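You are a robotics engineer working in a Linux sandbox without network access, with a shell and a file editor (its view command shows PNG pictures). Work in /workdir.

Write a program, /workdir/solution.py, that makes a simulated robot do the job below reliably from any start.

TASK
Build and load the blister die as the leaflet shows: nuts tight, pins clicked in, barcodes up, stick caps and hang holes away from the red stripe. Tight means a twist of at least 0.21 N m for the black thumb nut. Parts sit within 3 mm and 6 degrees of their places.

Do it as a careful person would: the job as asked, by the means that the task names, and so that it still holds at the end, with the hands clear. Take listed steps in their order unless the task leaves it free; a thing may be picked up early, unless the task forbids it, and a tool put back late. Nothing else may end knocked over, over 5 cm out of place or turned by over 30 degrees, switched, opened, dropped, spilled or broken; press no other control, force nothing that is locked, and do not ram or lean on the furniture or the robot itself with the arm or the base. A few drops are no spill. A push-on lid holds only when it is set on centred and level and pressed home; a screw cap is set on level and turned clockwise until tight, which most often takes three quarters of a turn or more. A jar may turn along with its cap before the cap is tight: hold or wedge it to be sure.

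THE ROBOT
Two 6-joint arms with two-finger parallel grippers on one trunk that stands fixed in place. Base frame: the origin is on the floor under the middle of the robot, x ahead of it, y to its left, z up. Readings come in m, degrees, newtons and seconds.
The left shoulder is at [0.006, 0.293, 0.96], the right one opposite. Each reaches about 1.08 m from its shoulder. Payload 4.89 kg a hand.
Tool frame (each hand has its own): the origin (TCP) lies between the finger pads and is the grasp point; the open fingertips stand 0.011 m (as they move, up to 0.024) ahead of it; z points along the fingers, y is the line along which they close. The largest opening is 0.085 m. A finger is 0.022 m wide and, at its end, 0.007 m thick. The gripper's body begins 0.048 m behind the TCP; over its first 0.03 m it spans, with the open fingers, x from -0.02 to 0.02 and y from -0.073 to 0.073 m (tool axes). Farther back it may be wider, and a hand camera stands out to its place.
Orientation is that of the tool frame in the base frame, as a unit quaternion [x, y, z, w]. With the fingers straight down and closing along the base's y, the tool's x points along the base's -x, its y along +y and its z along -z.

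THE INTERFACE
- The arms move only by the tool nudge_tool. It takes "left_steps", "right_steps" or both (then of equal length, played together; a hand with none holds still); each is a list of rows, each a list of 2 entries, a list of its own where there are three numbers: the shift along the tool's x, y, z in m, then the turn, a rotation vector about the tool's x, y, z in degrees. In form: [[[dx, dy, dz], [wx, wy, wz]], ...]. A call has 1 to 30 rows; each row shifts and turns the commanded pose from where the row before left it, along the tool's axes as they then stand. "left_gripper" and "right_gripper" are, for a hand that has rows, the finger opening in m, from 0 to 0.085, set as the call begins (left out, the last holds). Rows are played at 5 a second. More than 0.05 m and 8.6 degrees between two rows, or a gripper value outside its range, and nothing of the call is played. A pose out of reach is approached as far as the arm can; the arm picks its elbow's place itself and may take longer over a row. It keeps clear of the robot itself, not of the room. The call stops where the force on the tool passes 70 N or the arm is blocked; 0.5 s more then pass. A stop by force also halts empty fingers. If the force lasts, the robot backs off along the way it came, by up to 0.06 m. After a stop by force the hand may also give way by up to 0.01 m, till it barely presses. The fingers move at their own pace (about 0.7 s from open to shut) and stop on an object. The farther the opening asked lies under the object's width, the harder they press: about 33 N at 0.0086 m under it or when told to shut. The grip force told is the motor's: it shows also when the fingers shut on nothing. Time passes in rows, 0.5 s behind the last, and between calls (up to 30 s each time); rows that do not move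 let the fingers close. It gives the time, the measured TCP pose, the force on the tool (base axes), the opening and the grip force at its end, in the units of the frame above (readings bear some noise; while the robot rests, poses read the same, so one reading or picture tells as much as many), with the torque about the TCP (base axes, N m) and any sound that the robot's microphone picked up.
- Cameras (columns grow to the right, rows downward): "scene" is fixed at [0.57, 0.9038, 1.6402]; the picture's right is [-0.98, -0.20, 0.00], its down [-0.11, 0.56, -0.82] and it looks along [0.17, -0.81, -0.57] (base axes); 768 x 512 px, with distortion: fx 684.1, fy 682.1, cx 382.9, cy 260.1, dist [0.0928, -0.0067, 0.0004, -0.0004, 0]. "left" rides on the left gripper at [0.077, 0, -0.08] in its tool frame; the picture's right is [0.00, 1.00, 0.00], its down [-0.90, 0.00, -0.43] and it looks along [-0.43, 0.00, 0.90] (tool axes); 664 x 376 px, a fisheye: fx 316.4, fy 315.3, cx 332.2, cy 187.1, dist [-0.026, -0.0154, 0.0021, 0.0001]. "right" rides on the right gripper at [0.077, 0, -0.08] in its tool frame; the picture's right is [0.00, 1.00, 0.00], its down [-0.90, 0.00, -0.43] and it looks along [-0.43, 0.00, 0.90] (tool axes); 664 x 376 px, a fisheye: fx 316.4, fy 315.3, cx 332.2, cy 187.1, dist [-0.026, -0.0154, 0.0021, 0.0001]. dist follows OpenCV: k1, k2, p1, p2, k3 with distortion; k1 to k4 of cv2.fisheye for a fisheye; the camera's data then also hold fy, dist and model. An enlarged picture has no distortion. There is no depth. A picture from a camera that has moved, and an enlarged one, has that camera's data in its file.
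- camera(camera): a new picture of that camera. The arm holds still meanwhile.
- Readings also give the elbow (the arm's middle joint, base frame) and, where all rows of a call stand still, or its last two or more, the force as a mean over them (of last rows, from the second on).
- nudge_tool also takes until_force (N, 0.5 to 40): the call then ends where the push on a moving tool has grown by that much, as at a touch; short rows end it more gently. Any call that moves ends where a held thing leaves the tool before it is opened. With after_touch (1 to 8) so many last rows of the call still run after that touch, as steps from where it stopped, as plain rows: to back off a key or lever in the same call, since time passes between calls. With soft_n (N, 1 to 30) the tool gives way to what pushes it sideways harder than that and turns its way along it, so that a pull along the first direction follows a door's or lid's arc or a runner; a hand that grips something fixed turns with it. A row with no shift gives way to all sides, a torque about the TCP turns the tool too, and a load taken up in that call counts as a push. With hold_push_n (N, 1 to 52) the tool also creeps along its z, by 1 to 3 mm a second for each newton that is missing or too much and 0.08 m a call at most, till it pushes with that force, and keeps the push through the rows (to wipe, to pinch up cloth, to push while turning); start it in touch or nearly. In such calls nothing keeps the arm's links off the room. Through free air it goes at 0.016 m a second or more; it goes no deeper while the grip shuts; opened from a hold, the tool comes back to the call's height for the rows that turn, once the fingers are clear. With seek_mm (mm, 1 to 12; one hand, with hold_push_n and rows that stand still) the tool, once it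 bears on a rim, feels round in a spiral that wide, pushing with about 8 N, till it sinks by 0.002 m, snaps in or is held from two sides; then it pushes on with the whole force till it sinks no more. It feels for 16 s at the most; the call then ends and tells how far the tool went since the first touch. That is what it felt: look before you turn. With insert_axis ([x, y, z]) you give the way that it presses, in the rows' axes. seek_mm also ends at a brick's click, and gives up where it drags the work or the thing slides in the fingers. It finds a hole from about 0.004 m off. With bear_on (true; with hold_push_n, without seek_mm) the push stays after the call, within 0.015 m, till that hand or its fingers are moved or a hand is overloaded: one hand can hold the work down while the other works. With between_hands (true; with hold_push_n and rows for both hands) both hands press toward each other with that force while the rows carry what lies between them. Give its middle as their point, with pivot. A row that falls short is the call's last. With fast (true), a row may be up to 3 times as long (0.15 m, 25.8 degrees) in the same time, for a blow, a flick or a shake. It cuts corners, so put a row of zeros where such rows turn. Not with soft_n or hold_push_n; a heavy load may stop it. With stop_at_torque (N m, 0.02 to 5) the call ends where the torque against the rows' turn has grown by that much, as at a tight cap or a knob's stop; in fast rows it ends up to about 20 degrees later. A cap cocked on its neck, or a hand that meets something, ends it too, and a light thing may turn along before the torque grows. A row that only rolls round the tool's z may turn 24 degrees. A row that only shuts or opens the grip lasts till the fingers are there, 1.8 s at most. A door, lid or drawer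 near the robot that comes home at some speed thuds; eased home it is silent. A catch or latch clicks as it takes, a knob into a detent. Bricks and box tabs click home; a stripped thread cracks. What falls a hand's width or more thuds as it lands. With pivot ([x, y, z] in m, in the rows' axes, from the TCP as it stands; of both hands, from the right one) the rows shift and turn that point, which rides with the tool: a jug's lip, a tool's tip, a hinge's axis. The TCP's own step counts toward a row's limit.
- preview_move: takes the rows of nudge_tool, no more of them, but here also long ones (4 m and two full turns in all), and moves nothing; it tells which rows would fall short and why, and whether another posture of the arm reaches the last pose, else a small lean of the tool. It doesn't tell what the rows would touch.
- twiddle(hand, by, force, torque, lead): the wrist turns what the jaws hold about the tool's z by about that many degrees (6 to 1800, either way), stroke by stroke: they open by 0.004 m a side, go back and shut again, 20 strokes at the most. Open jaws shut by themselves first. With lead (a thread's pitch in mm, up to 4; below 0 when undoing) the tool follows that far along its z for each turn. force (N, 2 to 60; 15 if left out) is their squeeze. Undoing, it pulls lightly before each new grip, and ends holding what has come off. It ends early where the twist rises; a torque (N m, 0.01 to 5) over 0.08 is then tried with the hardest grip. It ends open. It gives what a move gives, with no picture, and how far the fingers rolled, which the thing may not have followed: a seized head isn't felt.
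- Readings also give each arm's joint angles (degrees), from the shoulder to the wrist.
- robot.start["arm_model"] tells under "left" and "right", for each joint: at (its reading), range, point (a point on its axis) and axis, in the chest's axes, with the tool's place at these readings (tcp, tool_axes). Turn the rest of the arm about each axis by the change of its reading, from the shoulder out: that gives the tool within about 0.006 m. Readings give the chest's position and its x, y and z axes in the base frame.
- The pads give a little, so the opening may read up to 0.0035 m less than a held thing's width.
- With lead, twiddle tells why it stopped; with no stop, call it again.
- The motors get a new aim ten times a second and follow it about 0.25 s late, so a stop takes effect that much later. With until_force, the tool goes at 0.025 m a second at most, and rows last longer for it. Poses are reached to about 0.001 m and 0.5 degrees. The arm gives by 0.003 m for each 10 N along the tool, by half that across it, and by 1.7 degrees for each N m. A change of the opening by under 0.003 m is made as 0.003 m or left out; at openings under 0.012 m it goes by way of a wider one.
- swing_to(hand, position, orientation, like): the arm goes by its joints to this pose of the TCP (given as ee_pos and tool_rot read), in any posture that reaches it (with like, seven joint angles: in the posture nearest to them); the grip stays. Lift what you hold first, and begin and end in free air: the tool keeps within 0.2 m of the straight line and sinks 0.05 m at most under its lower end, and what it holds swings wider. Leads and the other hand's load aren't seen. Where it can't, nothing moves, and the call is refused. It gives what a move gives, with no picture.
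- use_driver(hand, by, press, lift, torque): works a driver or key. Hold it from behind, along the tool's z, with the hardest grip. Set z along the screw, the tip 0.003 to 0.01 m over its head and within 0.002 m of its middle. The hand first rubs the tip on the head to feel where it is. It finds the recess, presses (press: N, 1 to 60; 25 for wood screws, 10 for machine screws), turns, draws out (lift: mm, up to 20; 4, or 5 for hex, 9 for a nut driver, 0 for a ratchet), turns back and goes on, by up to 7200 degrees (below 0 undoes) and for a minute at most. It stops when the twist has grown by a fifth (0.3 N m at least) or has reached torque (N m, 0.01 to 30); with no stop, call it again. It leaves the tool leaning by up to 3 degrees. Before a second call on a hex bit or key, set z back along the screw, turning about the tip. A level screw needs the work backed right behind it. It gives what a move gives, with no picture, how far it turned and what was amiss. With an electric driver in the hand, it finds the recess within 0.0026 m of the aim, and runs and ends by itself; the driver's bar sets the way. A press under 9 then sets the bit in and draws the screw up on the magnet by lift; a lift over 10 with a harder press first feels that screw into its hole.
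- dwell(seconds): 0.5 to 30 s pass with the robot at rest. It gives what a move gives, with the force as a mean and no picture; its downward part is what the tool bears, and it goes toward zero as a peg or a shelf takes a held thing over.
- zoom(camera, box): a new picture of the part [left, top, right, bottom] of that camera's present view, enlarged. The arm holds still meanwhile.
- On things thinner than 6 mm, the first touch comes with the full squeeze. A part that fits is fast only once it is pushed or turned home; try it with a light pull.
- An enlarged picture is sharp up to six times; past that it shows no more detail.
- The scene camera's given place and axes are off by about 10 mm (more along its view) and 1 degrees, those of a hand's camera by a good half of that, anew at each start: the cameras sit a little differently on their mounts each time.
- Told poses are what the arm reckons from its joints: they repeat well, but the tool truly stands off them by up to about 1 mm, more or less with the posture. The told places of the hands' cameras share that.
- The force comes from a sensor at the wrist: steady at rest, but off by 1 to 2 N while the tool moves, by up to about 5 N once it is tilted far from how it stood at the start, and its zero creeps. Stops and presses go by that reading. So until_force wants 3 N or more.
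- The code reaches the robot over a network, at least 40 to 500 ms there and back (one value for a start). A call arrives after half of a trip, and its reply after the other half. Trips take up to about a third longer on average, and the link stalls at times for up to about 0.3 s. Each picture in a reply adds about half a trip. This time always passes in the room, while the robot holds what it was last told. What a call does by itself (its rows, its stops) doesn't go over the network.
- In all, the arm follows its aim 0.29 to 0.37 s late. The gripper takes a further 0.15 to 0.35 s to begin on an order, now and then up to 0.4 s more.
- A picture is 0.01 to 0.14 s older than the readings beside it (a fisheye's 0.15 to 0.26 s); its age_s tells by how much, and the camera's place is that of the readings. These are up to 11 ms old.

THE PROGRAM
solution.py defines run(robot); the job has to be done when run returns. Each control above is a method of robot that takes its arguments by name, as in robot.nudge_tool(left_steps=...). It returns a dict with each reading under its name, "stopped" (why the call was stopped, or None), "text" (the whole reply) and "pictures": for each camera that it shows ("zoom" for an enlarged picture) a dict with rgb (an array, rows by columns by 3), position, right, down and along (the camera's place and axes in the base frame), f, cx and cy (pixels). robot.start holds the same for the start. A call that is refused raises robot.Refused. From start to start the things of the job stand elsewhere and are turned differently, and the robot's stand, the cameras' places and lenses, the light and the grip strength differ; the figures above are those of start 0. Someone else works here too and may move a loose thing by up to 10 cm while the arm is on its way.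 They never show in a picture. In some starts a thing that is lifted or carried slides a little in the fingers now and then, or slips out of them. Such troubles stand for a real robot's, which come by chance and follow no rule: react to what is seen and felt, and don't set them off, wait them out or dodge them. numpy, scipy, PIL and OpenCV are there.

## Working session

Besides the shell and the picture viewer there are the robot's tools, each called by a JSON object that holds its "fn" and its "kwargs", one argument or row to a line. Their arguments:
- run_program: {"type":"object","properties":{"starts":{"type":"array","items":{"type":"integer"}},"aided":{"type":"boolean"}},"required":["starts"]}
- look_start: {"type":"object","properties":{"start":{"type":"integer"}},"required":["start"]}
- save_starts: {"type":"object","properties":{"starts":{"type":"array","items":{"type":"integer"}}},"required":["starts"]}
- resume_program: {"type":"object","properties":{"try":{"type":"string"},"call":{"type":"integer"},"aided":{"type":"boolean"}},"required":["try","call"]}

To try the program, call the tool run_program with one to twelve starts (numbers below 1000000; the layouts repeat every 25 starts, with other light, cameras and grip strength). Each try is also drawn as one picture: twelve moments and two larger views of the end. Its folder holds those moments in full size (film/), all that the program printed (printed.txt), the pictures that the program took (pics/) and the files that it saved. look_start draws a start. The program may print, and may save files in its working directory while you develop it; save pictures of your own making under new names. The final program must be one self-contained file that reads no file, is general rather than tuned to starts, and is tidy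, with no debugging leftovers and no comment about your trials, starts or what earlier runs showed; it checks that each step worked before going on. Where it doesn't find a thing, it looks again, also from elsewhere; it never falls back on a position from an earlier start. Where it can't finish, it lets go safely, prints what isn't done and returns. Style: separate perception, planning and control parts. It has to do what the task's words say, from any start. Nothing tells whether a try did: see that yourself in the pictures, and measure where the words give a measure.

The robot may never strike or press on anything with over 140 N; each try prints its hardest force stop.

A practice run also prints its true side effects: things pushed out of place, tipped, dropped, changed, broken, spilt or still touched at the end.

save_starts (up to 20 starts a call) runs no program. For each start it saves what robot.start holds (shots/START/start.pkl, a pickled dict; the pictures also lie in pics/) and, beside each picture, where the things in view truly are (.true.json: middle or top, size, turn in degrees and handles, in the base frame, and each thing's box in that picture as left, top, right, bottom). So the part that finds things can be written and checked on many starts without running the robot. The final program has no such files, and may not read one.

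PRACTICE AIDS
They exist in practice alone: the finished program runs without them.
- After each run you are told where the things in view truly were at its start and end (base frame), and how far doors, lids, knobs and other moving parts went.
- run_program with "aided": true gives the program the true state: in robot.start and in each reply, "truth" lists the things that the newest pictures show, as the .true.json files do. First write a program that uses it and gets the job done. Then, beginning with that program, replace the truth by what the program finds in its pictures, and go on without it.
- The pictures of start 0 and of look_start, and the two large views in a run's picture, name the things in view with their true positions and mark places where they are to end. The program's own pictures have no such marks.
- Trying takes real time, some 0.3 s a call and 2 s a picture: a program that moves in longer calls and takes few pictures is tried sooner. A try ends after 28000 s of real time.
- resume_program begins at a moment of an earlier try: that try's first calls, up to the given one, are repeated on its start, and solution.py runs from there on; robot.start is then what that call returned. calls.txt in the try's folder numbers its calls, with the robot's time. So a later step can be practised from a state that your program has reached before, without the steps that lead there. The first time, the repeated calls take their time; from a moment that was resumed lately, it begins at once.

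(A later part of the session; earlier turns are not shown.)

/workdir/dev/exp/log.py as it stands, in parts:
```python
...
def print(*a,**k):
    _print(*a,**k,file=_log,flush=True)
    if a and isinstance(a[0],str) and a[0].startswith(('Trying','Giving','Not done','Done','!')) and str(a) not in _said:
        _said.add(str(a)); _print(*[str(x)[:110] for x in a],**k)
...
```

View /workdir/out/b.png

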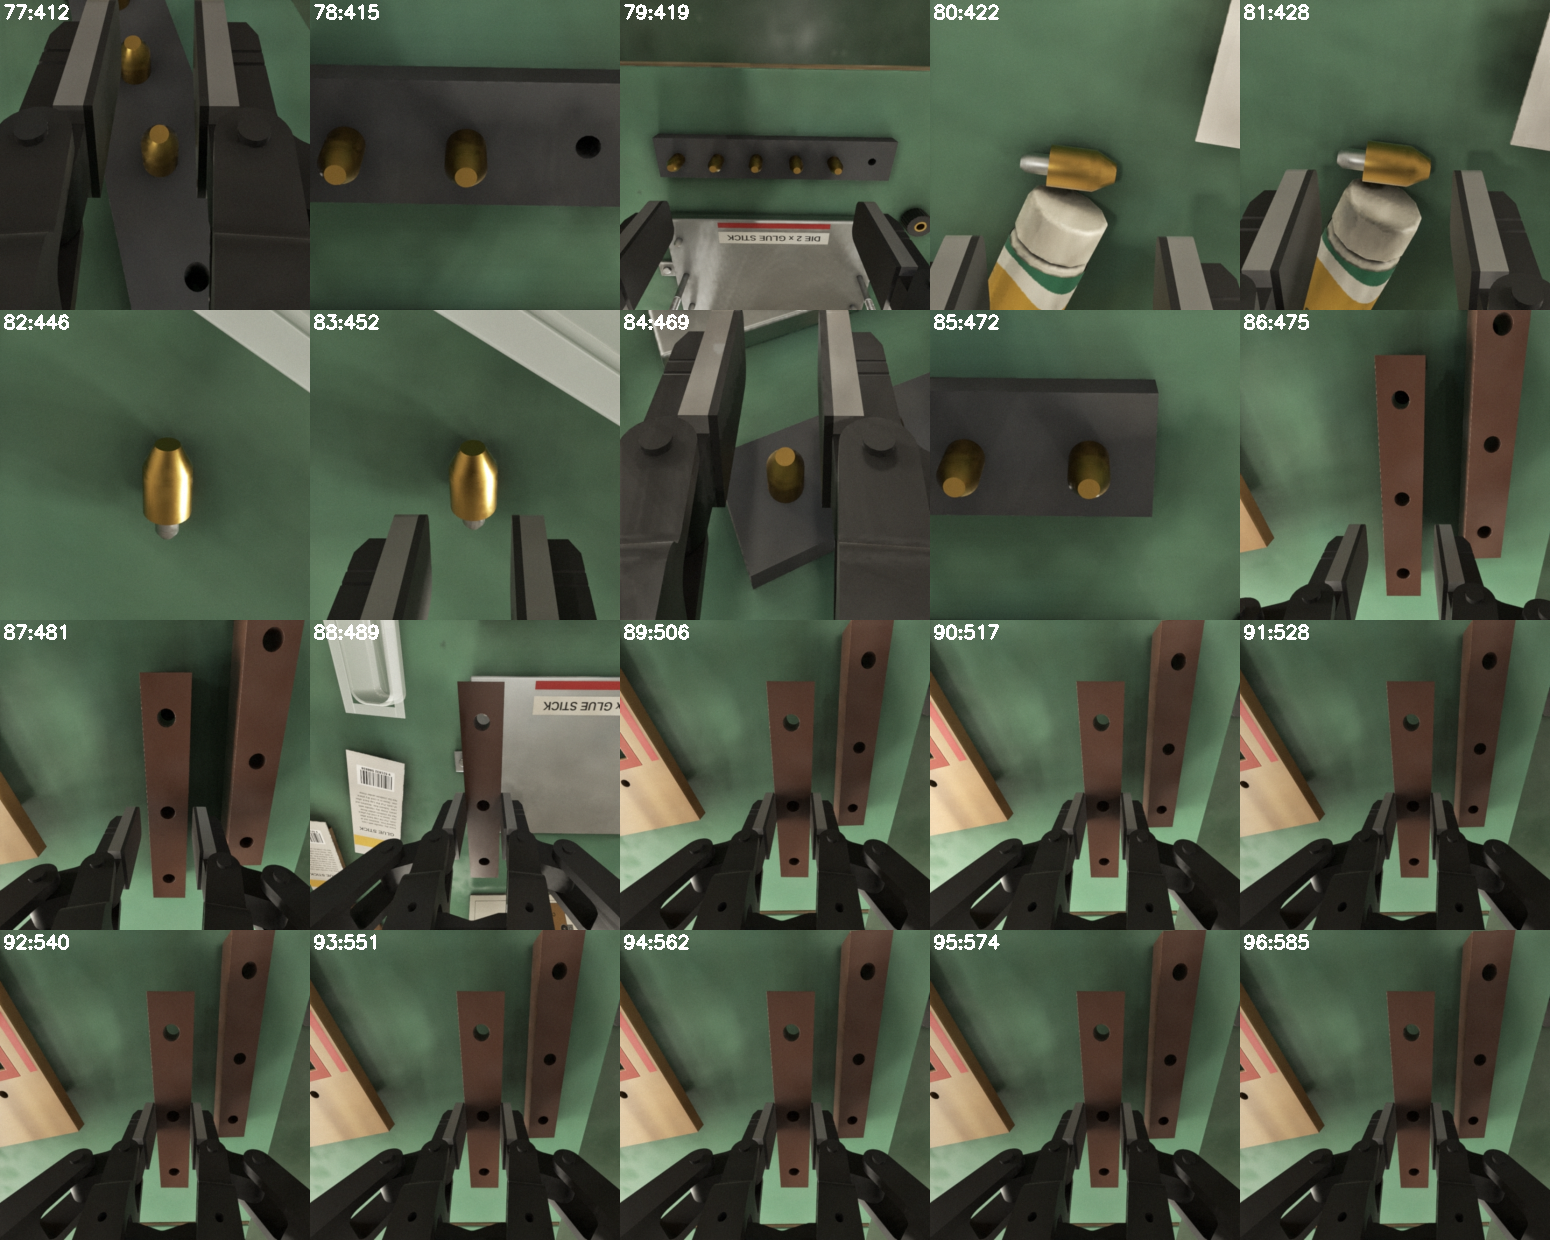

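View /workdir/out/a.png

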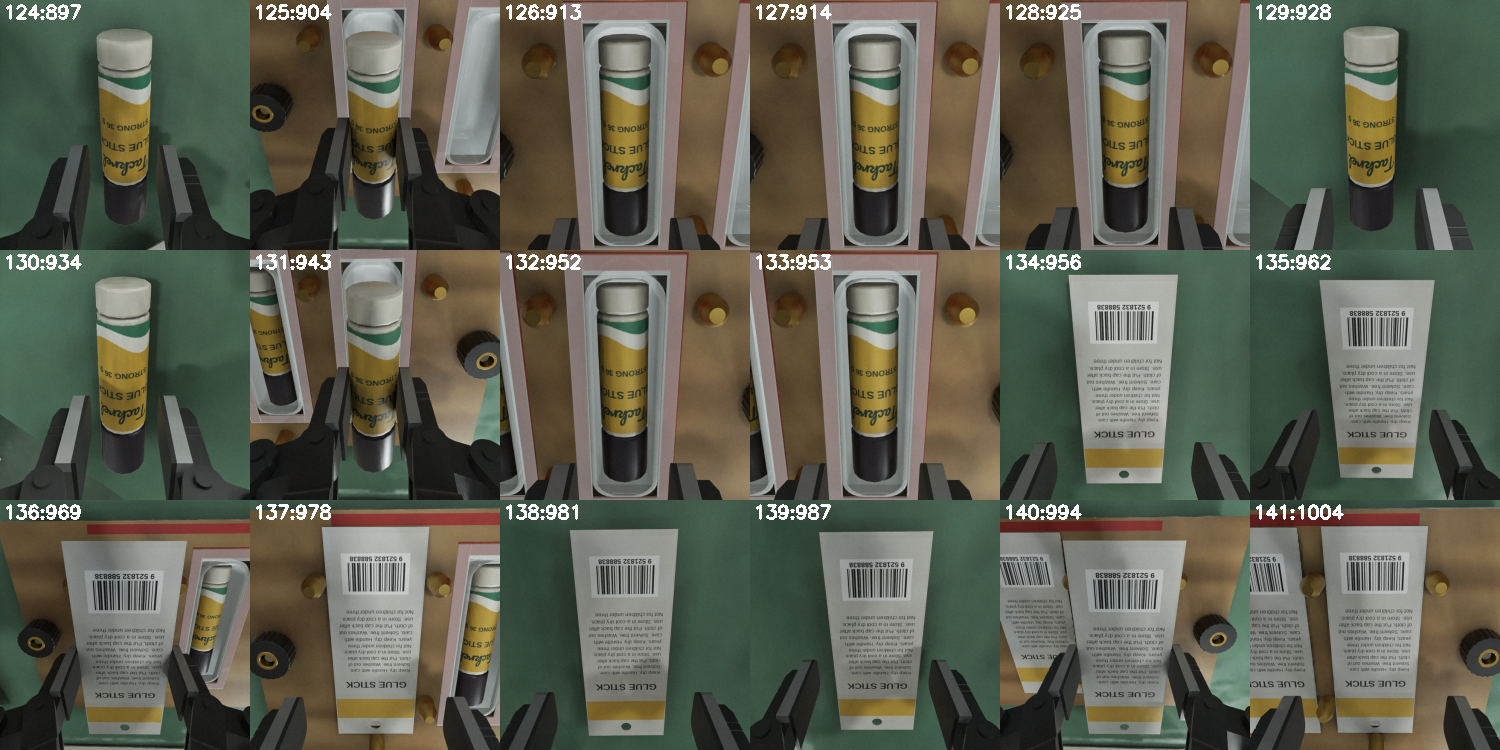

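```bash
cd /workdir; for n in 475 481 489 506 517 528 585; do echo $n $(cat runs/038_start433/pics/${n}_zoom.json); done; sed -n 440,485p runs/038_start433/calls.txt | tr '\n' ';'; echo; cat dev/src/20_camera.py; grep -n "def fit_load" -A45 dev/src/*.py
```

```text
475 {"position": [0.6759, 0.1137, 0.909], "right": [-0.9998, 0.0209, -0.002], "down": [0.0181, 0.9048, 0.4255], "along": [0.0108, 0.4254, -0.905], "f": 578.3, "cx": 371.1, "cy": 395.0, "age_s": 0.199}
481 {"position": [0.6774, 0.1132, 0.8741], "right": [-0.9998, 0.0213, -0.0022], "down": [0.0183, 0.9051, 0.4249], "along": [0.0109, 0.4247, -0.9052], "f": 449.3, "cx": 377.7, "cy": 350.3, "age_s": 0.203}
489 {"position": [0.7303, -0.3029, 0.9266], "right": [-0.0004, 0.9999, -0.0086], "down": [0.9028, 0.004, 0.4299], "along": [0.43, -0.0075, -0.9028], "f": 366.9, "cx": 388.7, "cy": 329.5, "age_s": 0.208}
506 {"position": [0.6772, 0.1123, 0.8902], "right": [-0.9996, 0.0263, 0.0024], "down": [0.0247, 0.8998, 0.4355], "along": [0.0093, 0.4354, -0.9002], "f": 366.9, "cx": 388.7, "cy": 329.5, "age_s": 0.215}
517 {"position": [0.6768, 0.1119, 0.8892], "right": [-0.9998, 0.0183, 0.0028], "down": [0.0177, 0.9, 0.4354], "along": [0.0054, 0.4354, -0.9002], "f": 366.9, "cx": 388.7, "cy": 329.5, "age_s": 0.223}
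528 {"position": [0.6775, 0.1121, 0.8891], "right": [-0.9997, 0.0249, 0.002], "down": [0.0234, 0.9004, 0.4343], "along": [0.0091, 0.4342, -0.9008], "f": 366.9, "cx": 388.7, "cy": 329.5, "age_s": 0.217}
585 {"position": [0.678, 0.1116, 0.8887], "right": [-0.9996, 0.025, 0.0056], "down": [0.0249, 0.902, 0.431], "along": [0.0057, 0.4311, -0.9023], "f": 366.9, "cx": 388.7, "cy": 329.5, "age_s": 0.207}
440 578.0 s zoom;441 579.9 s nudge_tool;442 581.2 s nudge_tool;443 582.2 s nudge_tool;444 583.7 s nudge_tool;445 583.8 s preview_move;446 589.0 s nudge_tool;447 589.1 s zoom;448 590.3 s nudge_tool;449 591.3 s nudge_tool;450 592.4 s nudge_tool;451 593.5 s nudge_tool;452 596.1 s nudge_tool;453 600.6 s nudge_tool;454 601.7 s nudge_tool;455 607.4 s nudge_tool;456 608.5 s nudge_tool;457 614.1 s nudge_tool;458 615.2 s nudge_tool;459 616.2 s nudge_tool;460 617.7 s nudge_tool;461 617.8 s preview_move;462 622.8 s nudge_tool;463 622.9 s zoom;464 624.1 s nudge_tool;465 625.1 s nudge_tool;466 626.2 s nudge_tool;467 627.2 s nudge_tool;468 628.7 s nudge_tool;469 629.8 s nudge_tool;470 630.8 s nudge_tool;471 632.3 s nudge_tool;472 632.4 s preview_move;473 633.8 s nudge_tool;474 633.9 s zoom;475 635.0 s nudge_tool;476 636.1 s nudge_tool;477 637.2 s nudge_tool;478 638.2 s nudge_tool;479 639.7 s nudge_tool;480 640.8 s nudge_tool;481 641.8 s nudge_tool;482 643.3 s nudge_tool;483 643.4 s preview_move;484 644.8 s nudge_tool;485 644.9 s zoom;

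# ----------------------------------------------------------------------------
# Perception: pictures
# ----------------------------------------------------------------------------

def contrast(a, b):
    return (a - b) / (a + b + 16.0)


# Each cue: how it is got from red, green and blue, and the least fall over two pixels that counts as an edge.
CUES = {
    "red": (lambda r, g, b: contrast(r, g), 0.02),
    "yellow": (lambda r, g, b: contrast((r + g) / 2, b), 0.03),
    "light": (lambda r, g, b: np.log(r + g + b + 40.0), 0.04),
    "white": (lambda r, g, b: np.log(np.minimum(r, b) + 14.0), 0.04),
}


def sample(image, pixels):
    pixels = pixels.astype(np.float32)
    return cv2.remap(image, pixels[..., 0], pixels[..., 1], cv2.INTER_LINEAR, borderMode=cv2.BORDER_REPLICATE)


class Picture:
    """An enlarged (pinhole) hand-camera picture, with the place it was taken from."""

    def __init__(self, data, lens, opening):
        self.rgb = data["rgb"]
        self.f, self.centre = data["f"], vec(data["cx"], data["cy"])
        self.lens, self.opening = lens, opening
        self.tool = Lens.told_pose(data) @ lens.told.inv
        self.cache = {}

    def cue(self, name):
        if name not in self.cache:
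            smooth = cv2.GaussianBlur(self.rgb * self.lens.gains, (0, 0), max(0.7, self.f / 1400))
            self.cache[name] = CUES[name][0](*cv2.split(smooth))
        return self.cache[name]

    def shows(self, pixels):
        """Whether these pixels lie in the picture and aren't hidden by the hand."""
        if "clear" not in self.cache:
            clear = np.zeros(self.rgb.shape[:2], np.uint8)
            clear[2:-2, 2:-2] = 1
            for low, high in hand_boxes(self.opening, margin=1.5 * MM)[:HAND_BOXES_IN_VIEW]:
                corners = self.project(box_corners(low, high), self.lens.mount)
                cv2.fillConvexPoly(clear, cv2.convexHull(np.clip(corners, -3e4, 3e4).astype(np.int32)), 0)
            self.cache["clear"] = clear
        clear = self.cache["clear"]
        u, v = np.moveaxis(np.clip(np.rint(pixels), 0, vec(*clear.shape[::-1]) - 1).astype(int), -1, 0)
        return clear[v, u] > 0

    @property
    def pose(self):
        return self.tool @ self.lens.mount

    def project(self, points, pose=None):
        q = (pose or self.pose).inv(points)
        return q[..., :2] / np.maximum(q[..., 2:], 1e-4) * self.f + self.centre

    def on_plane(self, pixels, z):
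        pixels = (np.asarray(pixels, float) - self.centre) / self.f
        pose = self.pose
        rays = np.concatenate([pixels, np.ones_like(pixels[..., :1])], -1) @ pose.R.T
        return pose.p + rays * ((z - pose.p[2]) / rays[..., 2:])


class Lens:
    """A hand camera: its told mount, the mount found by calibration, its colour cast and its fisheye."""
    MAT_COLOUR = vec(0.755, 1.0, 0.80)

    def __init__(self, start, side):
        data, model = start["pictures"][side], start["arm_model"][side]
        axes = Rotation.from_matrix(np.array(model["tool_axes"]).T).as_matrix()
        self.told = Pose(np.array(start[side + "_ee_pos"]), axes).inv @ self.told_pose(data)
        self.mount, self.gains = self.told, np.ones(3, np.float32)
        self.focal, self.centre = vec(data["f"], data["fy"]), vec(data["cx"], data["cy"])
        self.dist, self.size = np.asarray(data["dist"]), vec(*data["rgb"].shape[1::-1])

    @staticmethod
    def told_pose(data):
        axes = np.stack([data["right"], data["down"], data["along"]], 1)
        return Pose(np.array(data["position"]), Rotation.from_matrix(axes).as_matrix())

    def balance(self, picture):
        """Takes the colour cast from a picture that mostly shows the green mat."""
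        colours = cv2.blur(picture.rgb, (5, 5))[60:420:4, 40:-40:4].reshape(-1, 3) + 1.0
        ratios = colours / colours[:, 1:2]
        greener = ratios[ratios[:, 0] <= np.median(ratios[:, 0])]
        self.gains = (self.MAT_COLOUR / np.median(greener, 0)).astype(np.float32)

    def box_round(self, tool, points, least=56):
        """The square part of the fisheye view that shows `points` when the hand is at `tool`."""
        q = (tool @ self.mount).inv(np.atleast_2d(points))
        r = np.maximum(np.hypot(q[:, 0], q[:, 1]), 1e-9)
        theta = np.arctan2(r, q[:, 2])
        bent = theta * np.polyval([*self.dist[::-1], 1.0], theta ** 2)
        pixels = q[:, :2] * (bent / r)[:, None] * self.focal + self.centre
        low, high = pixels.min(0), pixels.max(0)
        half = np.minimum(max((high - low).max(), least), self.size) / 2
        middle = np.clip((low + high) / 2, half, self.size - half)
        return [int(round(v)) for v in (*(middle - half), *(middle + half))]

dev/src/40_find.py:107:def fit_load(picture, kind, pose, squeeze):
dev/src/40_find.py-108-    """Where a held part is: at `pose`, unless it has clearly slid. `squeeze` is the share left of its width."""
dev/src/40_find.py-109-    outline = narrowed(kind.outline, squeeze)
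dev/src/40_find.py-110-    slid, slid_share = fit_edges([picture], pose, outline, LENGTHWISE, 5 * MM)
dev/src/40_find.py-111-    sagged, sagged_share = max((fit_edges([picture], pose.raised(-sag * MM), outline, IN_THE_GRIP, 5 * MM)
dev/src/40_find.py-112-                                for sag in ((0,) if kind.small else (0, 7, 14))), key=lambda fit: fit[1])
dev/src/40_find.py-113-    if sagged_share > max(0.75, slid_share + 0.3):
dev/src/40_find.py-114-        return sagged
dev/src/40_find.py-115-    return slid if slid_share > 0.75 and slid.gap(pose)[0] > 1.5 * MM else pose
dev/src/40_find.py-116-
dev/src/40_find.py-117-
dev/src/40_find.py-118-def is_bare_nest(picture, pose):
dev/src/40_find.py-119-    """Whether the outline at `pose` is that of a nest's red frame; the rim of a blister turns it pale."""
dev/src/40_find.py-120-    rim = np.concatenate([edges.points for edges in rectangle_edges("red", mm(0, 0, 0), mm(126, 42))])
dev/src/40_find.py-121-    pixels = picture.project(pose(rim))
dev/src/40_find.py-122-    red = sample(picture.cue("red"), pixels[None])[0] > 0.2
dev/src/40_find.py-123-    return 2 * (red & picture.shows(pixels)).sum() > picture.shows(pixels).sum()
dev/src/40_find.py-124-
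dev/src/40_find.py-125-
dev/src/40_find.py-126-def find_parts(picture, kind, z, allowed):
dev/src/40_find.py-127-    """The fits of all parts of a kind that lie level at height `z` and at `allowed` places."""
dev/src/40_find.py-128-    found = []
dev/src/40_find.py-129-    for guesses in (patch_guesses if kind.patch else rectangle_guesses)(picture, kind, z):
dev/src/40_find.py-130-        guesses = [guess for guess in guesses if allowed(guess)]
dev/src/40_find.py-131-        if guesses and all(fit.pose.gap(guess)[0] > 7 * MM for fit in found for guess in guesses):
dev/src/40_find.py-132-            fits = [fit_part(picture, kind, guess, (3 if kind.small else 8) * MM) for guess in guesses]
dev/src/40_find.py-133-            best = max(fits, key=lambda fit: fit.merit)
dev/src/40_find.py-134-            if best.merit > kind.good:
dev/src/40_find.py-135-                found.append(best)
dev/src/40_find.py-136-    return found
dev/src/40_find.py-137-
dev/src/40_find.py-138-
dev/src/40_find.py-139-def find_die(picture):
dev/src/40_find.py-140-    """The base plate's rough pose in a picture from a camera that isn't calibrated yet, or None."""
dev/src/40_find.py-141-    best, least, z, view = None, 0.6, TABLE + DIE.height, picture.pose.R[:, 2]
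dev/src/40_find.py-142-    for guesses in patch_guesses(picture, DIE, z):
dev/src/40_find.py-143-        for guess in guesses:
dev/src/40_find.py-144-            pose, share = fit_uncalibrated(picture, guess, DIE.outline)
dev/src/40_find.py-145-            merit = Fit(pose, share, in_sight(picture, DIE, pose)).merit
dev/src/40_find.py-146-            if merit > least:
dev/src/40_find.py-147-                best, least = pose.shifted(view * (z - pose.p[2]) / view[2]), merit
dev/src/40_find.py-148-    return best
dev/src/40_find.py-149-
dev/src/40_find.py-150-
dev/src/40_find.py-151-STRAY_HEIGHTS = TABLE + np.arange(4, 66, 0.5) * MM
dev/src/40_find.py-152-
```

```bash
cd /workdir; python3 - <<'EOF'
import cv2,numpy as np
ims=[cv2.imread(f'runs/038_start433/pics/{n}_zoom.png') for n in (489,506)]
print([i.shape for i in ims])
cv2.imwrite('out/a.png',np.hstack([cv2.resize(i,(760,760)) for i in ims]))
EOF
grep -n "RISER" dev/src/35_parts.py dev/src/55_grips.py; sed -n 1,100p dev/src/55_grips.py
```

```text
[(664, 664, 3), (664, 664, 3)]
dev/src/35_parts.py:149:RISER = Kind("riser bar", 2, riser_outline, Solid.of((mm(-75, -12, -24), mm(75, 12, 0))),
dev/src/35_parts.py:168:TIPPED_RISER = replace(RISER, name="tipped riser bar", outline=bar_outline, proper=RISER, righted=RISER,
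dev/src/35_parts.py:178:PLAIN_KINDS = [BOARD, RISER, CARD, STICK, BLISTER, NUT]         # one picture tells these, wherever they lie
dev/src/35_parts.py:180:UPSET_KINDS = [TIPPED_RISER, NUT_ON_RIM, UPTURNED_NUT]          # how a part may lie after a fall
dev/src/55_grips.py:75:    RISER: pinches(24, 12, along(-12, {0: 0, 20: 1.5}), {7: 0, -2: 2}, EITHER_WAY, SLANTS),
dev/src/55_grips.py:85:GRIPS[TIPPED_RISER] = (pinches(24, 12, {(0, 0, -3): 0}, {4: 0}, EITHER_WAY, {0: 0, 10: 0.5, -10: 0.5})
dev/src/55_grips.py:86:                       + [replace(grip, exact=False) for grip in GRIPS[RISER]])

# ----------------------------------------------------------------------------
# Planning: grips
# ----------------------------------------------------------------------------

PLAY = 6 * MM                   # how much wider than a part the fingers stand before they shut and after they let go
HOVER = 60 * MM                 # how high over a grip the hand looks, and how far it then moves straight down and up
LAST_LOOK = 25 * MM             # the height of its last look on the way down
CAMERA = mm(77, 0, -80)


@dataclass(frozen=True, eq=False)
class Grip:
    tool: Pose                  # in the part's frame
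    width: float                # of the part between the pads
    shut: float                 # the opening asked for while it is held
    cost: float
    exact: bool = True          # otherwise it only serves to lay the part somewhere else
    grounded: bool = False      # whether the fingertips go down till they touch what the part lies on


def pinch(point, depth, width, yaw, tilt):
    """The tool pose whose pads are centred on a level line through `point` and reach `depth` below it."""
    side, slope = np.sign(tilt), np.radians(abs(tilt))
    chord = min(0.022 / np.cos(slope), depth / max(np.sin(slope) * np.cos(slope), 1e-9))
    top = vec(0.011 * side, 0, fingertip(width) - depth / np.cos(slope))
    on_pad = top + chord / 2 * vec(-side * np.cos(slope), 0, np.sin(slope))
    return hand_pose(point, yaw, tilt) @ Pose(-on_pad, np.eye(3))


def pinches(width, squeeze, points, depths, yaws, tilts, **traits):
    """Grips in all combinations; lengths are in mm, and each table maps its choices to their costs."""
    return [Grip(pinch(mm(*point), depth * MM, width * MM, yaw, tilt), width * MM, (width - squeeze) * MM,
                 points[point] + depths[depth] + yaws[yaw] + tilts[tilt], **traits)
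            for point, depth, yaw, tilt in product(points, depths, yaws, tilts)]


def along(z, costs):
    """Points on a part's length at height `z`, to either side of its middle."""
    return {(side * x, 0, z): cost for x, cost in costs.items() for side in (1, -1)}


def racking_grips():
    """Grips on a lying pin that leave most of its shank free."""
    grips = pinches(11.8, 11, {(0, 0, 0): 0}, {5.9: 0}, {180: 0}, {12: 0.2, 16: 0, 20: 0.2, 24: 0.8}, grounded=True)
    starts = [Solid.of(*hand_boxes(grip.width)[:1]).at(grip.tool).corners[:, 0].min() for grip in grips]
    return [replace(grip, tool=grip.tool.shifted(vec(-2.5 * MM - start, 0, 0))) for grip, start in zip(grips, starts)]


def skew_grips():
    """Grips on a lying pin at any angle, which get it away from a wall; also shallow ones with little play."""
    grips, corners = [], np.concatenate([PIN_HEAD, PIN_SHANK]) / MM
    for yaw in (yaw for yaw in np.arange(0, 360, 7.5) if yaw % 15 == 0 or abs(wrap(yaw, 180)) > 60):
        ahead, across = heading(yaw), heading(yaw + 90)
        low, high = (corners @ across).min(), (corners @ across).max()
        skew = abs(wrap(yaw, 180))
        middle = (low + high) / 2 * across + 5.4 * ahead[0] * ahead
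        points = {tuple(middle + shift * ahead): 1 + abs(shift) / 4 + (2.5 if 0 < skew < 80 else skew / 60)
                  for shift in (0, -3, 3, -5.5, 5.5, -7.5, 7.5)}
        for width, depth, cost in ((high - low, 5.9, 0), (high - low - 2.5, 2.6, 2)):
            grips += pinches(width, width - 0.8, points, {depth: cost}, {yaw: 0}, SLANTS,
                             exact=False, grounded=not cost)
    return grips


def touches(height, yaws):
    """The shut fingertips on a part's top; `height` gives that of their middle, in mm, from their slope."""
    return [Grip(hand_pose(mm(0, 0, height(np.radians(abs(tilt)))), yaw, tilt).backed(fingertip(0.0)),
                 0.0, 0.0, 5 * SLANTS[tilt]) for yaw, tilt in product(yaws, SLANTS)]


EITHER_WAY = {0: 0, 180: 0}
SLANTS = {tilt: abs(tilt) / 20 for tilt in (0, 10, -10, 20, -20, 28, -30, -40)}
GRIPS = {
    RISER: pinches(24, 12, along(-12, {0: 0, 20: 1.5}), {7: 0, -2: 2}, EITHER_WAY, SLANTS),
    BOARD: pinches(35.6, 12, {(7, 0, -5): 0}, {3.5: 0}, EITHER_WAY, SLANTS),
    NUT: pinches(28, 12, {(0, 0, -8): 0, (0, 0, -2): 2, **along(-8, {5: 3})}, {4.5: 0}, {0: 0}, SLANTS),
    STANDING_PIN: pinches(11.8, 11, {(0, 0, 8): 0}, {5: 0}, {0: 0}, SLANTS),
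    STRAY_PIN: skew_grips(),
    STICK: pinches(24, 4, {(0, 0, 0): 0}, {3.5: 0}, EITHER_WAY, SLANTS),
    BLISTER: pinches(50, 6, along(-0.5, {0: 0, 15: 1}), {6.5: 0}, EITHER_WAY, SLANTS),
    CARD: pinches(58, 2.2, along(-0.3, {0: 0, 15: 1, 26: 2.5}), {5.5: 0}, EITHER_WAY, SLANTS),
}
GRIPS[PIN] = racking_grips() + GRIPS[STRAY_PIN]
GRIPS[TIPPED_RISER] = (pinches(24, 12, {(0, 0, -3): 0}, {4: 0}, EITHER_WAY, {0: 0, 10: 0.5, -10: 0.5})
                       + [replace(grip, exact=False) for grip in GRIPS[RISER]])
QUARTER_TURN = {36: 0, 32: 0.3, 39: 0.3}       # the slants from which the hand can tip a thing over forward
NUT_LIFTS = pinches(28, 12, {(0, 0, 0): 0}, {4.5: 0}, EITHER_WAY, SLANTS, exact=False)
GRIPS[UPTURNED_NUT] = pinches(28, 12, {(-4, 0, 0): 0}, {6: 0}, {0: 0}, QUARTER_TURN) + NUT_LIFTS
GRIPS[NUT_ON_RIM] = pinches(28, 12, {(-8.5, 0, 0): 0}, {10.5: 0}, {0: 0}, QUARTER_TURN) + NUT_LIFTS
PRESSES = {STANDING_PIN: touches(lambda slope: 18.8 + 3.2 * np.tan(slope), [0]),
           STICK: touches(lambda slope: 12 + 11 * np.sin(slope), EITHER_WAY)}


def likenesses(kind, pose):
    """The poses at which a part can be handled as if it were at `pose`, each with the cost of doing so."""
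    if kind is STICK:
        return [(pose @ Pose(vec(0, 0, 0), turn(vec(roll, 0, 0))), abs(roll) / 14) for roll in (0, 10, -10, 20, -20)]
    if kind is STRAY_PIN:
        return [(Pose.level(*pose(PIN_MIDDLE), pose.yaw) @ Pose.level(*-PIN_MIDDLE), 0.0)]
```

View /workdir/out/a.png

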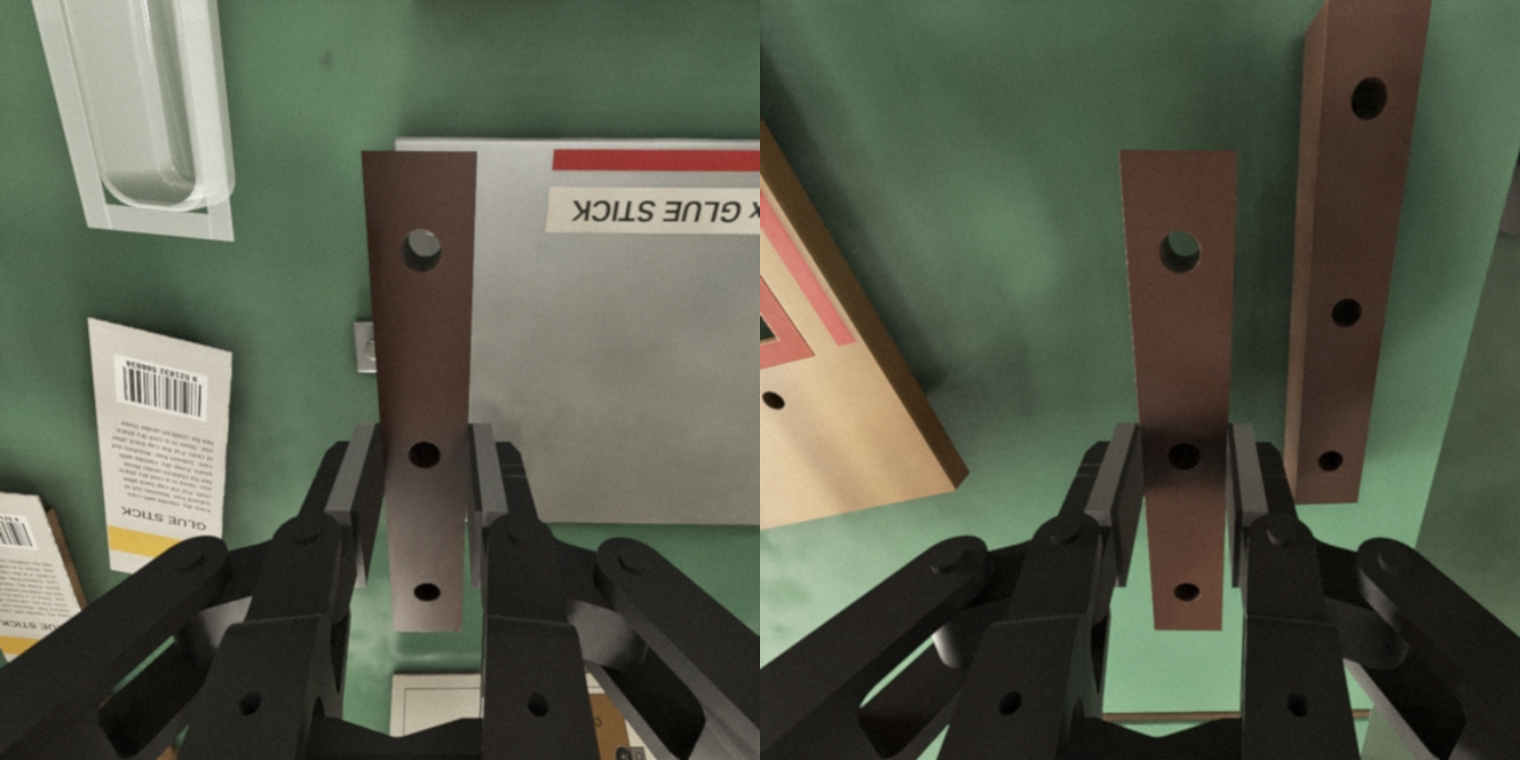

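{"fn": "save_starts", "kwargs": {
  "starts": [433]
}}

```text
shots/433: start.pkl, pics/000_scene.true.json, pics/000_right.true.json, pics/000_left.true.json
```

```bash
cd /workdir/dev; cat st.py; cat src/30_fit.py; sed -n 60,106p src/40_find.py; grep -n "def riser_outline" -B12 -A14 src/35_parts.py
```

```text
from ev1 import *
KINDS={k.name:k for k in LOOSE_KINDS+UPSET_KINDS+[STANDING_PIN,STRAY_PIN,RACK]}
def load_world(path):
    d=pickle.load(open(path,'rb')); W=World(Pose(*d['die']))
    W.parts=[Part(KINDS[n],Pose(*p),g,state=s) for n,p,g,s in d['parts']]; W.fixtures=[Solid(*s) for s in d['fixtures']]; W.backdrop=Solid(*d['backdrop'])
    W.rack=next((p for p in W.parts if p.kind is RACK),W.rack); W.parts=[W.rack]+[p for p in W.parts if p is not W.rack]; W.fixtures[0]=DIE.solid.at(W.die)
    lens={}
    for side,(m,t,g) in d['lens'].items():
        L=Lens.__new__(Lens); L.mount,L.told,L.gains=Pose(*m),Pose(*t),g; lens[side[0]]=L
    return W,lens
def pics_of(d,lens,pat='*'):
    return [load(f,lens[f.split('/')[-1][4]]) for f in sorted(glob.glob(f'{d}/[0-9][0-9][0-9]_{pat}.pk'))]
def crop(p,point,size=120,out=240):
    u,v=p.project(point); return cv2.resize(cv2.getRectSubPix(p.rgb,(size,size),(float(u),float(v))),(out,out),interpolation=cv2.INTER_CUBIC)

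# ----------------------------------------------------------------------------
# Perception: fitting a part's edges to pictures
# ----------------------------------------------------------------------------

@dataclass
class Edges:
    """Points on edges, each with its edge's direction and the way out of the side where `cue` is high."""
    cue: str
    points: np.ndarray
    along: np.ndarray
    outward: np.ndarray

    def only(self, kept):
        return Edges(self.cue, self.points[kept], self.along[kept], self.outward[kept])

    def rising(self, cue):
        """The same edges with another cue, which is high on the outside."""
        return Edges(cue, self.points, self.along, -self.outward)


def line_edges(cue, a, b, outward, step=2 * MM, trim=1 * MM):
    length = np.linalg.norm(b - a)
    places = np.linspace(trim, length - trim, max(3, int(length / step)))[:, None]
    along = np.tile(unit(b - a), (len(places), 1))
    return Edges(cue, a + places * along, along, np.tile(outward, (len(places), 1)))


def rectangle_edges(cue, middle, size, step=2 * MM):
    """A level rectangle with the cue high inside it."""
    x, y = vec(size[0] / 2, 0, 0), vec(0, size[1] / 2, 0)
    return [line_edges(cue, middle + out - side, middle + out + side, unit(out), min(step, np.linalg.norm(side) / 4))
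            for out, side in ((x, y), (-x, y), (y, x), (-y, x))]


def circle_edges(cue, middle, radius, samples=24, inward=False):
    angles = np.arange(samples) * 2 * np.pi / samples
    out = np.stack([np.cos(angles), np.sin(angles), 0 * angles], 1)
    return Edges(cue, middle + radius * out, np.cross(UP, out), -out if inward else out)


def flank_edges(cue, start, end, radius, eye):
    """The two sides of a cylinder round the x axis, as seen from `eye`."""
    middle, half = np.arctan2(eye[2], eye[1]), np.arccos(min(1.0, radius / np.hypot(eye[1], eye[2])))
    sides = [vec(0, np.cos(middle + a), np.sin(middle + a)) for a in (-half, half)]
    return [line_edges(cue, vec(start, 0, 0) + radius * out, vec(end, 0, 0) + radius * out, out) for out in sides]


def band_edges(cue, place, radius, eye, samples=16):
    """The near side of a ring round the x axis, where the cue falls along x."""
    angles = np.arctan2(eye[2], eye[1]) + np.linspace(-1.0, 1.0, samples)
    out = np.stack([0 * angles, np.cos(angles), np.sin(angles)], 1)
    ahead = np.tile(vec(1, 0, 0), (samples, 1))
    return Edges(cue, place * ahead + radius * out, np.cross(ahead, out), ahead)


def silhouette(cue, corners, eye, step):
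    """The outline of the convex solid with these corners, as seen from `eye`."""
    middle = corners.mean(0)
    view = unit(middle - eye)
    across = np.linalg.svd(view[None])[2][1:]
    flat = (corners - eye) @ across.T / ((corners - eye) @ view)[:, None]
    ring = corners[cv2.convexHull(flat.astype(np.float32), returnPoints=False)[:, 0]]
    sides = np.roll(ring, -1, 0) - ring
    ends = np.cumsum(np.linalg.norm(np.cross(sides, view), axis=1))
    places = np.arange(step / 2, ends[-1], step)
    side = np.searchsorted(ends, places)
    points = ring[side] + sides[side] * (1 - (ends[side] - places) / np.diff(ends, prepend=0)[side])[:, None]
    along = sides[side] / np.linalg.norm(sides[side], axis=1, keepdims=True)
    outward = np.cross(along, view)
    outward *= np.sign(((points - middle) * outward).sum(1, keepdims=True))
    return Edges(cue, points, along, outward)


def turned_corners(profile, samples=32):
    """Corners of a solid of revolution about the x axis; `profile` lists (place, radius) in mm."""
    angles = np.arange(samples) * 2 * np.pi / samples
    rings = [np.stack([np.full(samples, place), r * np.cos(angles), r * np.sin(angles)], 1) for place, r in profile]
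    return np.concatenate(rings) * MM


@dataclass
class Matches:
    """Model points with the picture lines on which their edges were found."""
    picture: Picture
    points: np.ndarray
    normals: np.ndarray
    offsets: np.ndarray
    found: np.ndarray

    def misses(self, pose, camera=None):
        """How far, in pixels, the model at `pose` lies from the edges found."""
        pixels = self.picture.project(pose(self.points[self.found]), camera)
        return (pixels * self.normals[self.found]).sum(1) - self.offsets[self.found]


def match_edges(picture, pose, edges, search):
    """Looks across each edge, `search` metres either way, for the steepest fall of its cue."""
    depth = picture.pose.inv(pose.p)[2]
    reach = int(np.clip(search * picture.f / max(depth, 0.05), 3, 80)) + 2
    steps = np.arange(-reach, reach + 1, dtype=float)
    rows = []
    for edge in edges:
        pixels = picture.project(pose(edge.points))
        along = picture.project(pose(edge.points + 1e-4 * edge.along)) - pixels
        along /= np.maximum(np.linalg.norm(along, axis=1, keepdims=True), 1e-9)
        normals = along[:, ::-1] * vec(1, -1)
        out = picture.project(pose(edge.points + 1e-4 * edge.outward)) - pixels
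        normals *= np.where((normals * out).sum(1) < 0, -1, 1)[:, None]
        seen = picture.shows(pixels)
        if not seen.any():
            continue
        pixels, normals, along = pixels[seen], normals[seen], along[seen]
        track = pixels[:, None] + steps[None, :, None] * normals[:, None]
        image, least = picture.cue(edge.cue), CUES[edge.cue][1]
        profile = sum(sample(image, track + side * along[:, None]) for side in (-1.5, 0, 1.5)) / 3
        fall = (profile[:, :-2] - profile[:, 2:]) * picture.shows(track[:, 1:-1])
        best = np.argmax((fall * (1 - 0.5 * (steps[1:-1] / reach) ** 2))[:, 1:-1], 1) + 1
        before, peak, after = (fall[np.arange(len(best)), best + k] for k in (-1, 0, 1))
        shift = np.clip(0.5 * (before - after) / np.minimum(before - 2 * peak + after, -1e-9), -1, 1)
        offsets = (pixels * normals).sum(1) + steps[best + 1] + shift
        rows.append((edge.points[seen], normals, offsets, peak > least / max(1.0, picture.f / 1200)))
    if not rows:
        return Matches(picture, np.zeros((0, 3)), np.zeros((0, 2)), np.zeros(0), np.zeros(0, bool))
    return Matches(picture, *(np.concatenate(column) for column in zip(*rows)))


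def robust_solve(misses, unknowns, scale, prior=None):
    """Gauss-Newton on `misses(x)` that gives little weight to those beyond `scale`."""
    x, step = np.zeros(unknowns), 0.01
    prior = np.diag(1e-3 + (np.zeros(unknowns) if prior is None else np.asarray(prior)))
    base = misses(x)
    slopes = np.stack([(misses(step * e) - base) / step for e in np.eye(unknowns)], 1)
    for width in scale * vec(3, 2, 1.5, 1, 1, 1):
        now = base + slopes @ x
        weighted = slopes / (1 + (now / width) ** 2)[:, None] ** 2
        x = x - np.linalg.solve(weighted.T @ slopes + prior, weighted.T @ now + prior @ x)
    return x


LEVEL = np.eye(6)[[0, 1, 5]]
LEVEL_ANY_HEIGHT = np.eye(6)[[0, 1, 2, 5]]
LENGTHWISE = np.eye(6)[[0]]
IN_THE_GRIP = np.eye(6)[[0, 2, 4]]
ANY_WAY_BUT_ROLL = np.eye(6)[[0, 1, 2, 4, 5]]


def nudged(pose, change):
    """The pose after a shift (mm) and a turn (degrees) in its own axes."""
    return pose @ Pose(change[:3] * MM, turn(change[3:]))


def fit_edges(pictures, pose, outline, freedom=LEVEL, search=6 * MM, tolerance=0.6 * MM):
    """Moves `pose` within `freedom` till `outline(eye)` lies on the pictures' edges.

    Returns the pose and the share of the visible outline that was found there."""
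    share = 0.0
    for width in np.geomspace(search, 1.0 * MM, 5):
        matches = [match_edges(p, pose, outline(pose.inv(p.pose.p)), width) for p in pictures]
        scales = [m.picture.pose.inv(pose.p)[2] / m.picture.f / MM for m in matches]
        if sum(m.found.sum() for m in matches) < 4 * len(freedom):
            return pose, 0.0

        def misses(x, start=pose):
            moved = nudged(start, x @ freedom)
            return np.concatenate([m.misses(moved) * s for m, s in zip(matches, scales)])

        x = robust_solve(misses, len(freedom), 0.45 * width / MM, np.full(len(freedom), 0.02))
        share = (np.abs(misses(x)) < max(tolerance / MM, 1.7 * max(scales))).sum() / sum(len(m.found) for m in matches)
        pose = nudged(pose, x @ freedom)
    return pose, share


def fit_uncalibrated(picture, pose, outline):
    """Fits a level part in a picture from a camera that may stand some centimetres off along its view."""
    best = (pose, 0.0)
    for off in mm(0, -14, 14, -28, 28, -42, 42):
        if best[1] < 0.85:
            place, _ = fit_edges([picture], pose.shifted(off * picture.pose.R[:, 2]), outline, LEVEL, 16 * MM)
            best = max(best, fit_edges([picture], place, outline, LEVEL_ANY_HEIGHT, 5 * MM), key=lambda fit: fit[1])
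    return best


def calibrate(lens, pictures, pose, outline):
    """Finds the camera's true mount from pictures of one level part.

    Returns the part's pose, and how far at most four in five of the pictures then show it from there."""
    for _ in range(2):
        fits = [(picture, *fit_uncalibrated(picture, pose, outline)) for picture in pictures]
        matches = [match_edges(picture, place, outline(place.inv(picture.pose.p)), 1.5 * MM)
                   for picture, place, share in fits if share > 0.6]
        if len(matches) < 5:
            return pose, np.inf
        for scale in (30.0, 4.0, 1.0, 0.7):
            def misses(x):
                mount, place = nudged(lens.mount, x[:6]), nudged(pose, x[6:] @ LEVEL)
                return np.concatenate([m.misses(place, m.picture.tool @ mount) for m in matches])

            x = robust_solve(misses, 9, scale)
            lens.mount, pose = nudged(lens.mount, x[:6]), nudged(pose, x[6:] @ LEVEL)
    fits = [fit_edges([picture], pose, outline) for picture in pictures]
    gaps = sorted(place.gap(pose)[0] if share > 0.6 else np.inf for place, share in fits)
    return pose, gaps[int(0.8 * (len(gaps) - 1))]
        score = edges.mean(0) + 0.5 * edges.min(0)
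        for i, j in np.argwhere((score > 0.55) & (score == cv2.dilate(score, np.ones((15, 15))))):
            peaks.append((score[i, j], Pose(middle, spin(yaw)) @ Pose.level(*grid[i, j])))
    kept = []
    for _, pose in sorted(peaks, key=lambda peak: -peak[0]):
        if all(pose.gap(other)[0] > 30 * MM for other in kept):
            kept.append(pose)
    return [[pose] for pose in kept[:6]]


@dataclass
class Fit:
    pose: Pose
    share: float                # of the outline in sight, how much was found
    sight: float                # of the whole outline, how much is in sight

    @property
    def merit(self):
        return self.share * min(1.0, self.sight / 0.55)


def uncovered(outline, cover):
    """An outline without what `cover`, given in the part's frame, hides of it."""
    return lambda eye: [edges.only(~cover.hides(edges.points, eye)) for edges in outline(eye)]


def narrowed(outline, share):
    """An outline with only this share of its width."""
    return lambda eye: [replace(edges, points=edges.points * vec(1, share, 1)) for edges in outline(eye)]


def in_sight(picture, kind, pose, cover=Solid.of()):
    """The share of a part's outline that lies in the picture and is hidden neither by the hand nor by `cover`."""
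    points = pose(np.concatenate([edges.points for edges in kind.outline(pose.inv(picture.pose.p))]))
    return (picture.shows(picture.project(points)) & ~cover.hides(points, picture.pose.p)).mean()


def fit_part(picture, kind, pose, search, freedom=LEVEL, cover=Solid.of()):
    """Fits a part near `pose`."""
    if kind.period == 0:
        freedom = freedom[freedom[:, 5] == 0]
    outlines = [uncovered(narrowed(kind.outline, width), cover.at(pose.inv)) for width in kind.widths]
    pose, share = max((fit_edges([picture], pose, outline, freedom, search) for outline in outlines),
                      key=lambda fit: fit[1])
    return Fit(pose, share, in_sight(picture, kind, pose, cover))


38-    for nest in NESTS:
39-        edges += rectangle_edges("red", nest, mm(134.4, 50.7), 4 * MM)
40-    edges += [circle_edges("light", hole, 4.3 * MM, 16, inward=True) for hole in STUDS]
41-    return edges + [circle_edges("light", hole, 3.05 * MM, 8, inward=True) for hole in PIN_HOLES]
42-
43-
44-def bar_outline(eye):
45-    rim = silhouette("red", box_corners(mm(-75, -12.2, -24), mm(75, 12.2, 0)), eye, 4 * MM)
46-    lit = rim.points[:, 2] > -0.1 * MM
47-    return [rim.only(lit), rim.only(~lit).rising("light")]
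48-
49-
50:def riser_outline(eye):
51-    return bar_outline(eye) + [circle_edges("light", mm(x, 0, 0), 4.2 * MM, 20, inward=True) for x in (-55, 0, 55)]
52-
53-
54-def nut_outline(eye):
55-    return [circle_edges("light", mm(0, 0, 0), 6.2 * MM, 32), circle_edges("red", mm(0, 0, 0), 13.8 * MM, 32)]
56-
57-
58-def upturned_nut_outline(eye):
59-    return [silhouette("light", UPRIGHT(NUT_HEAD), eye, 2 * MM).rising("light")]
60-
61-
62-def nut_on_rim_outline(eye):
63-    return [silhouette("light", NUT_HEAD, eye, 2 * MM).rising("light")]
64-
```

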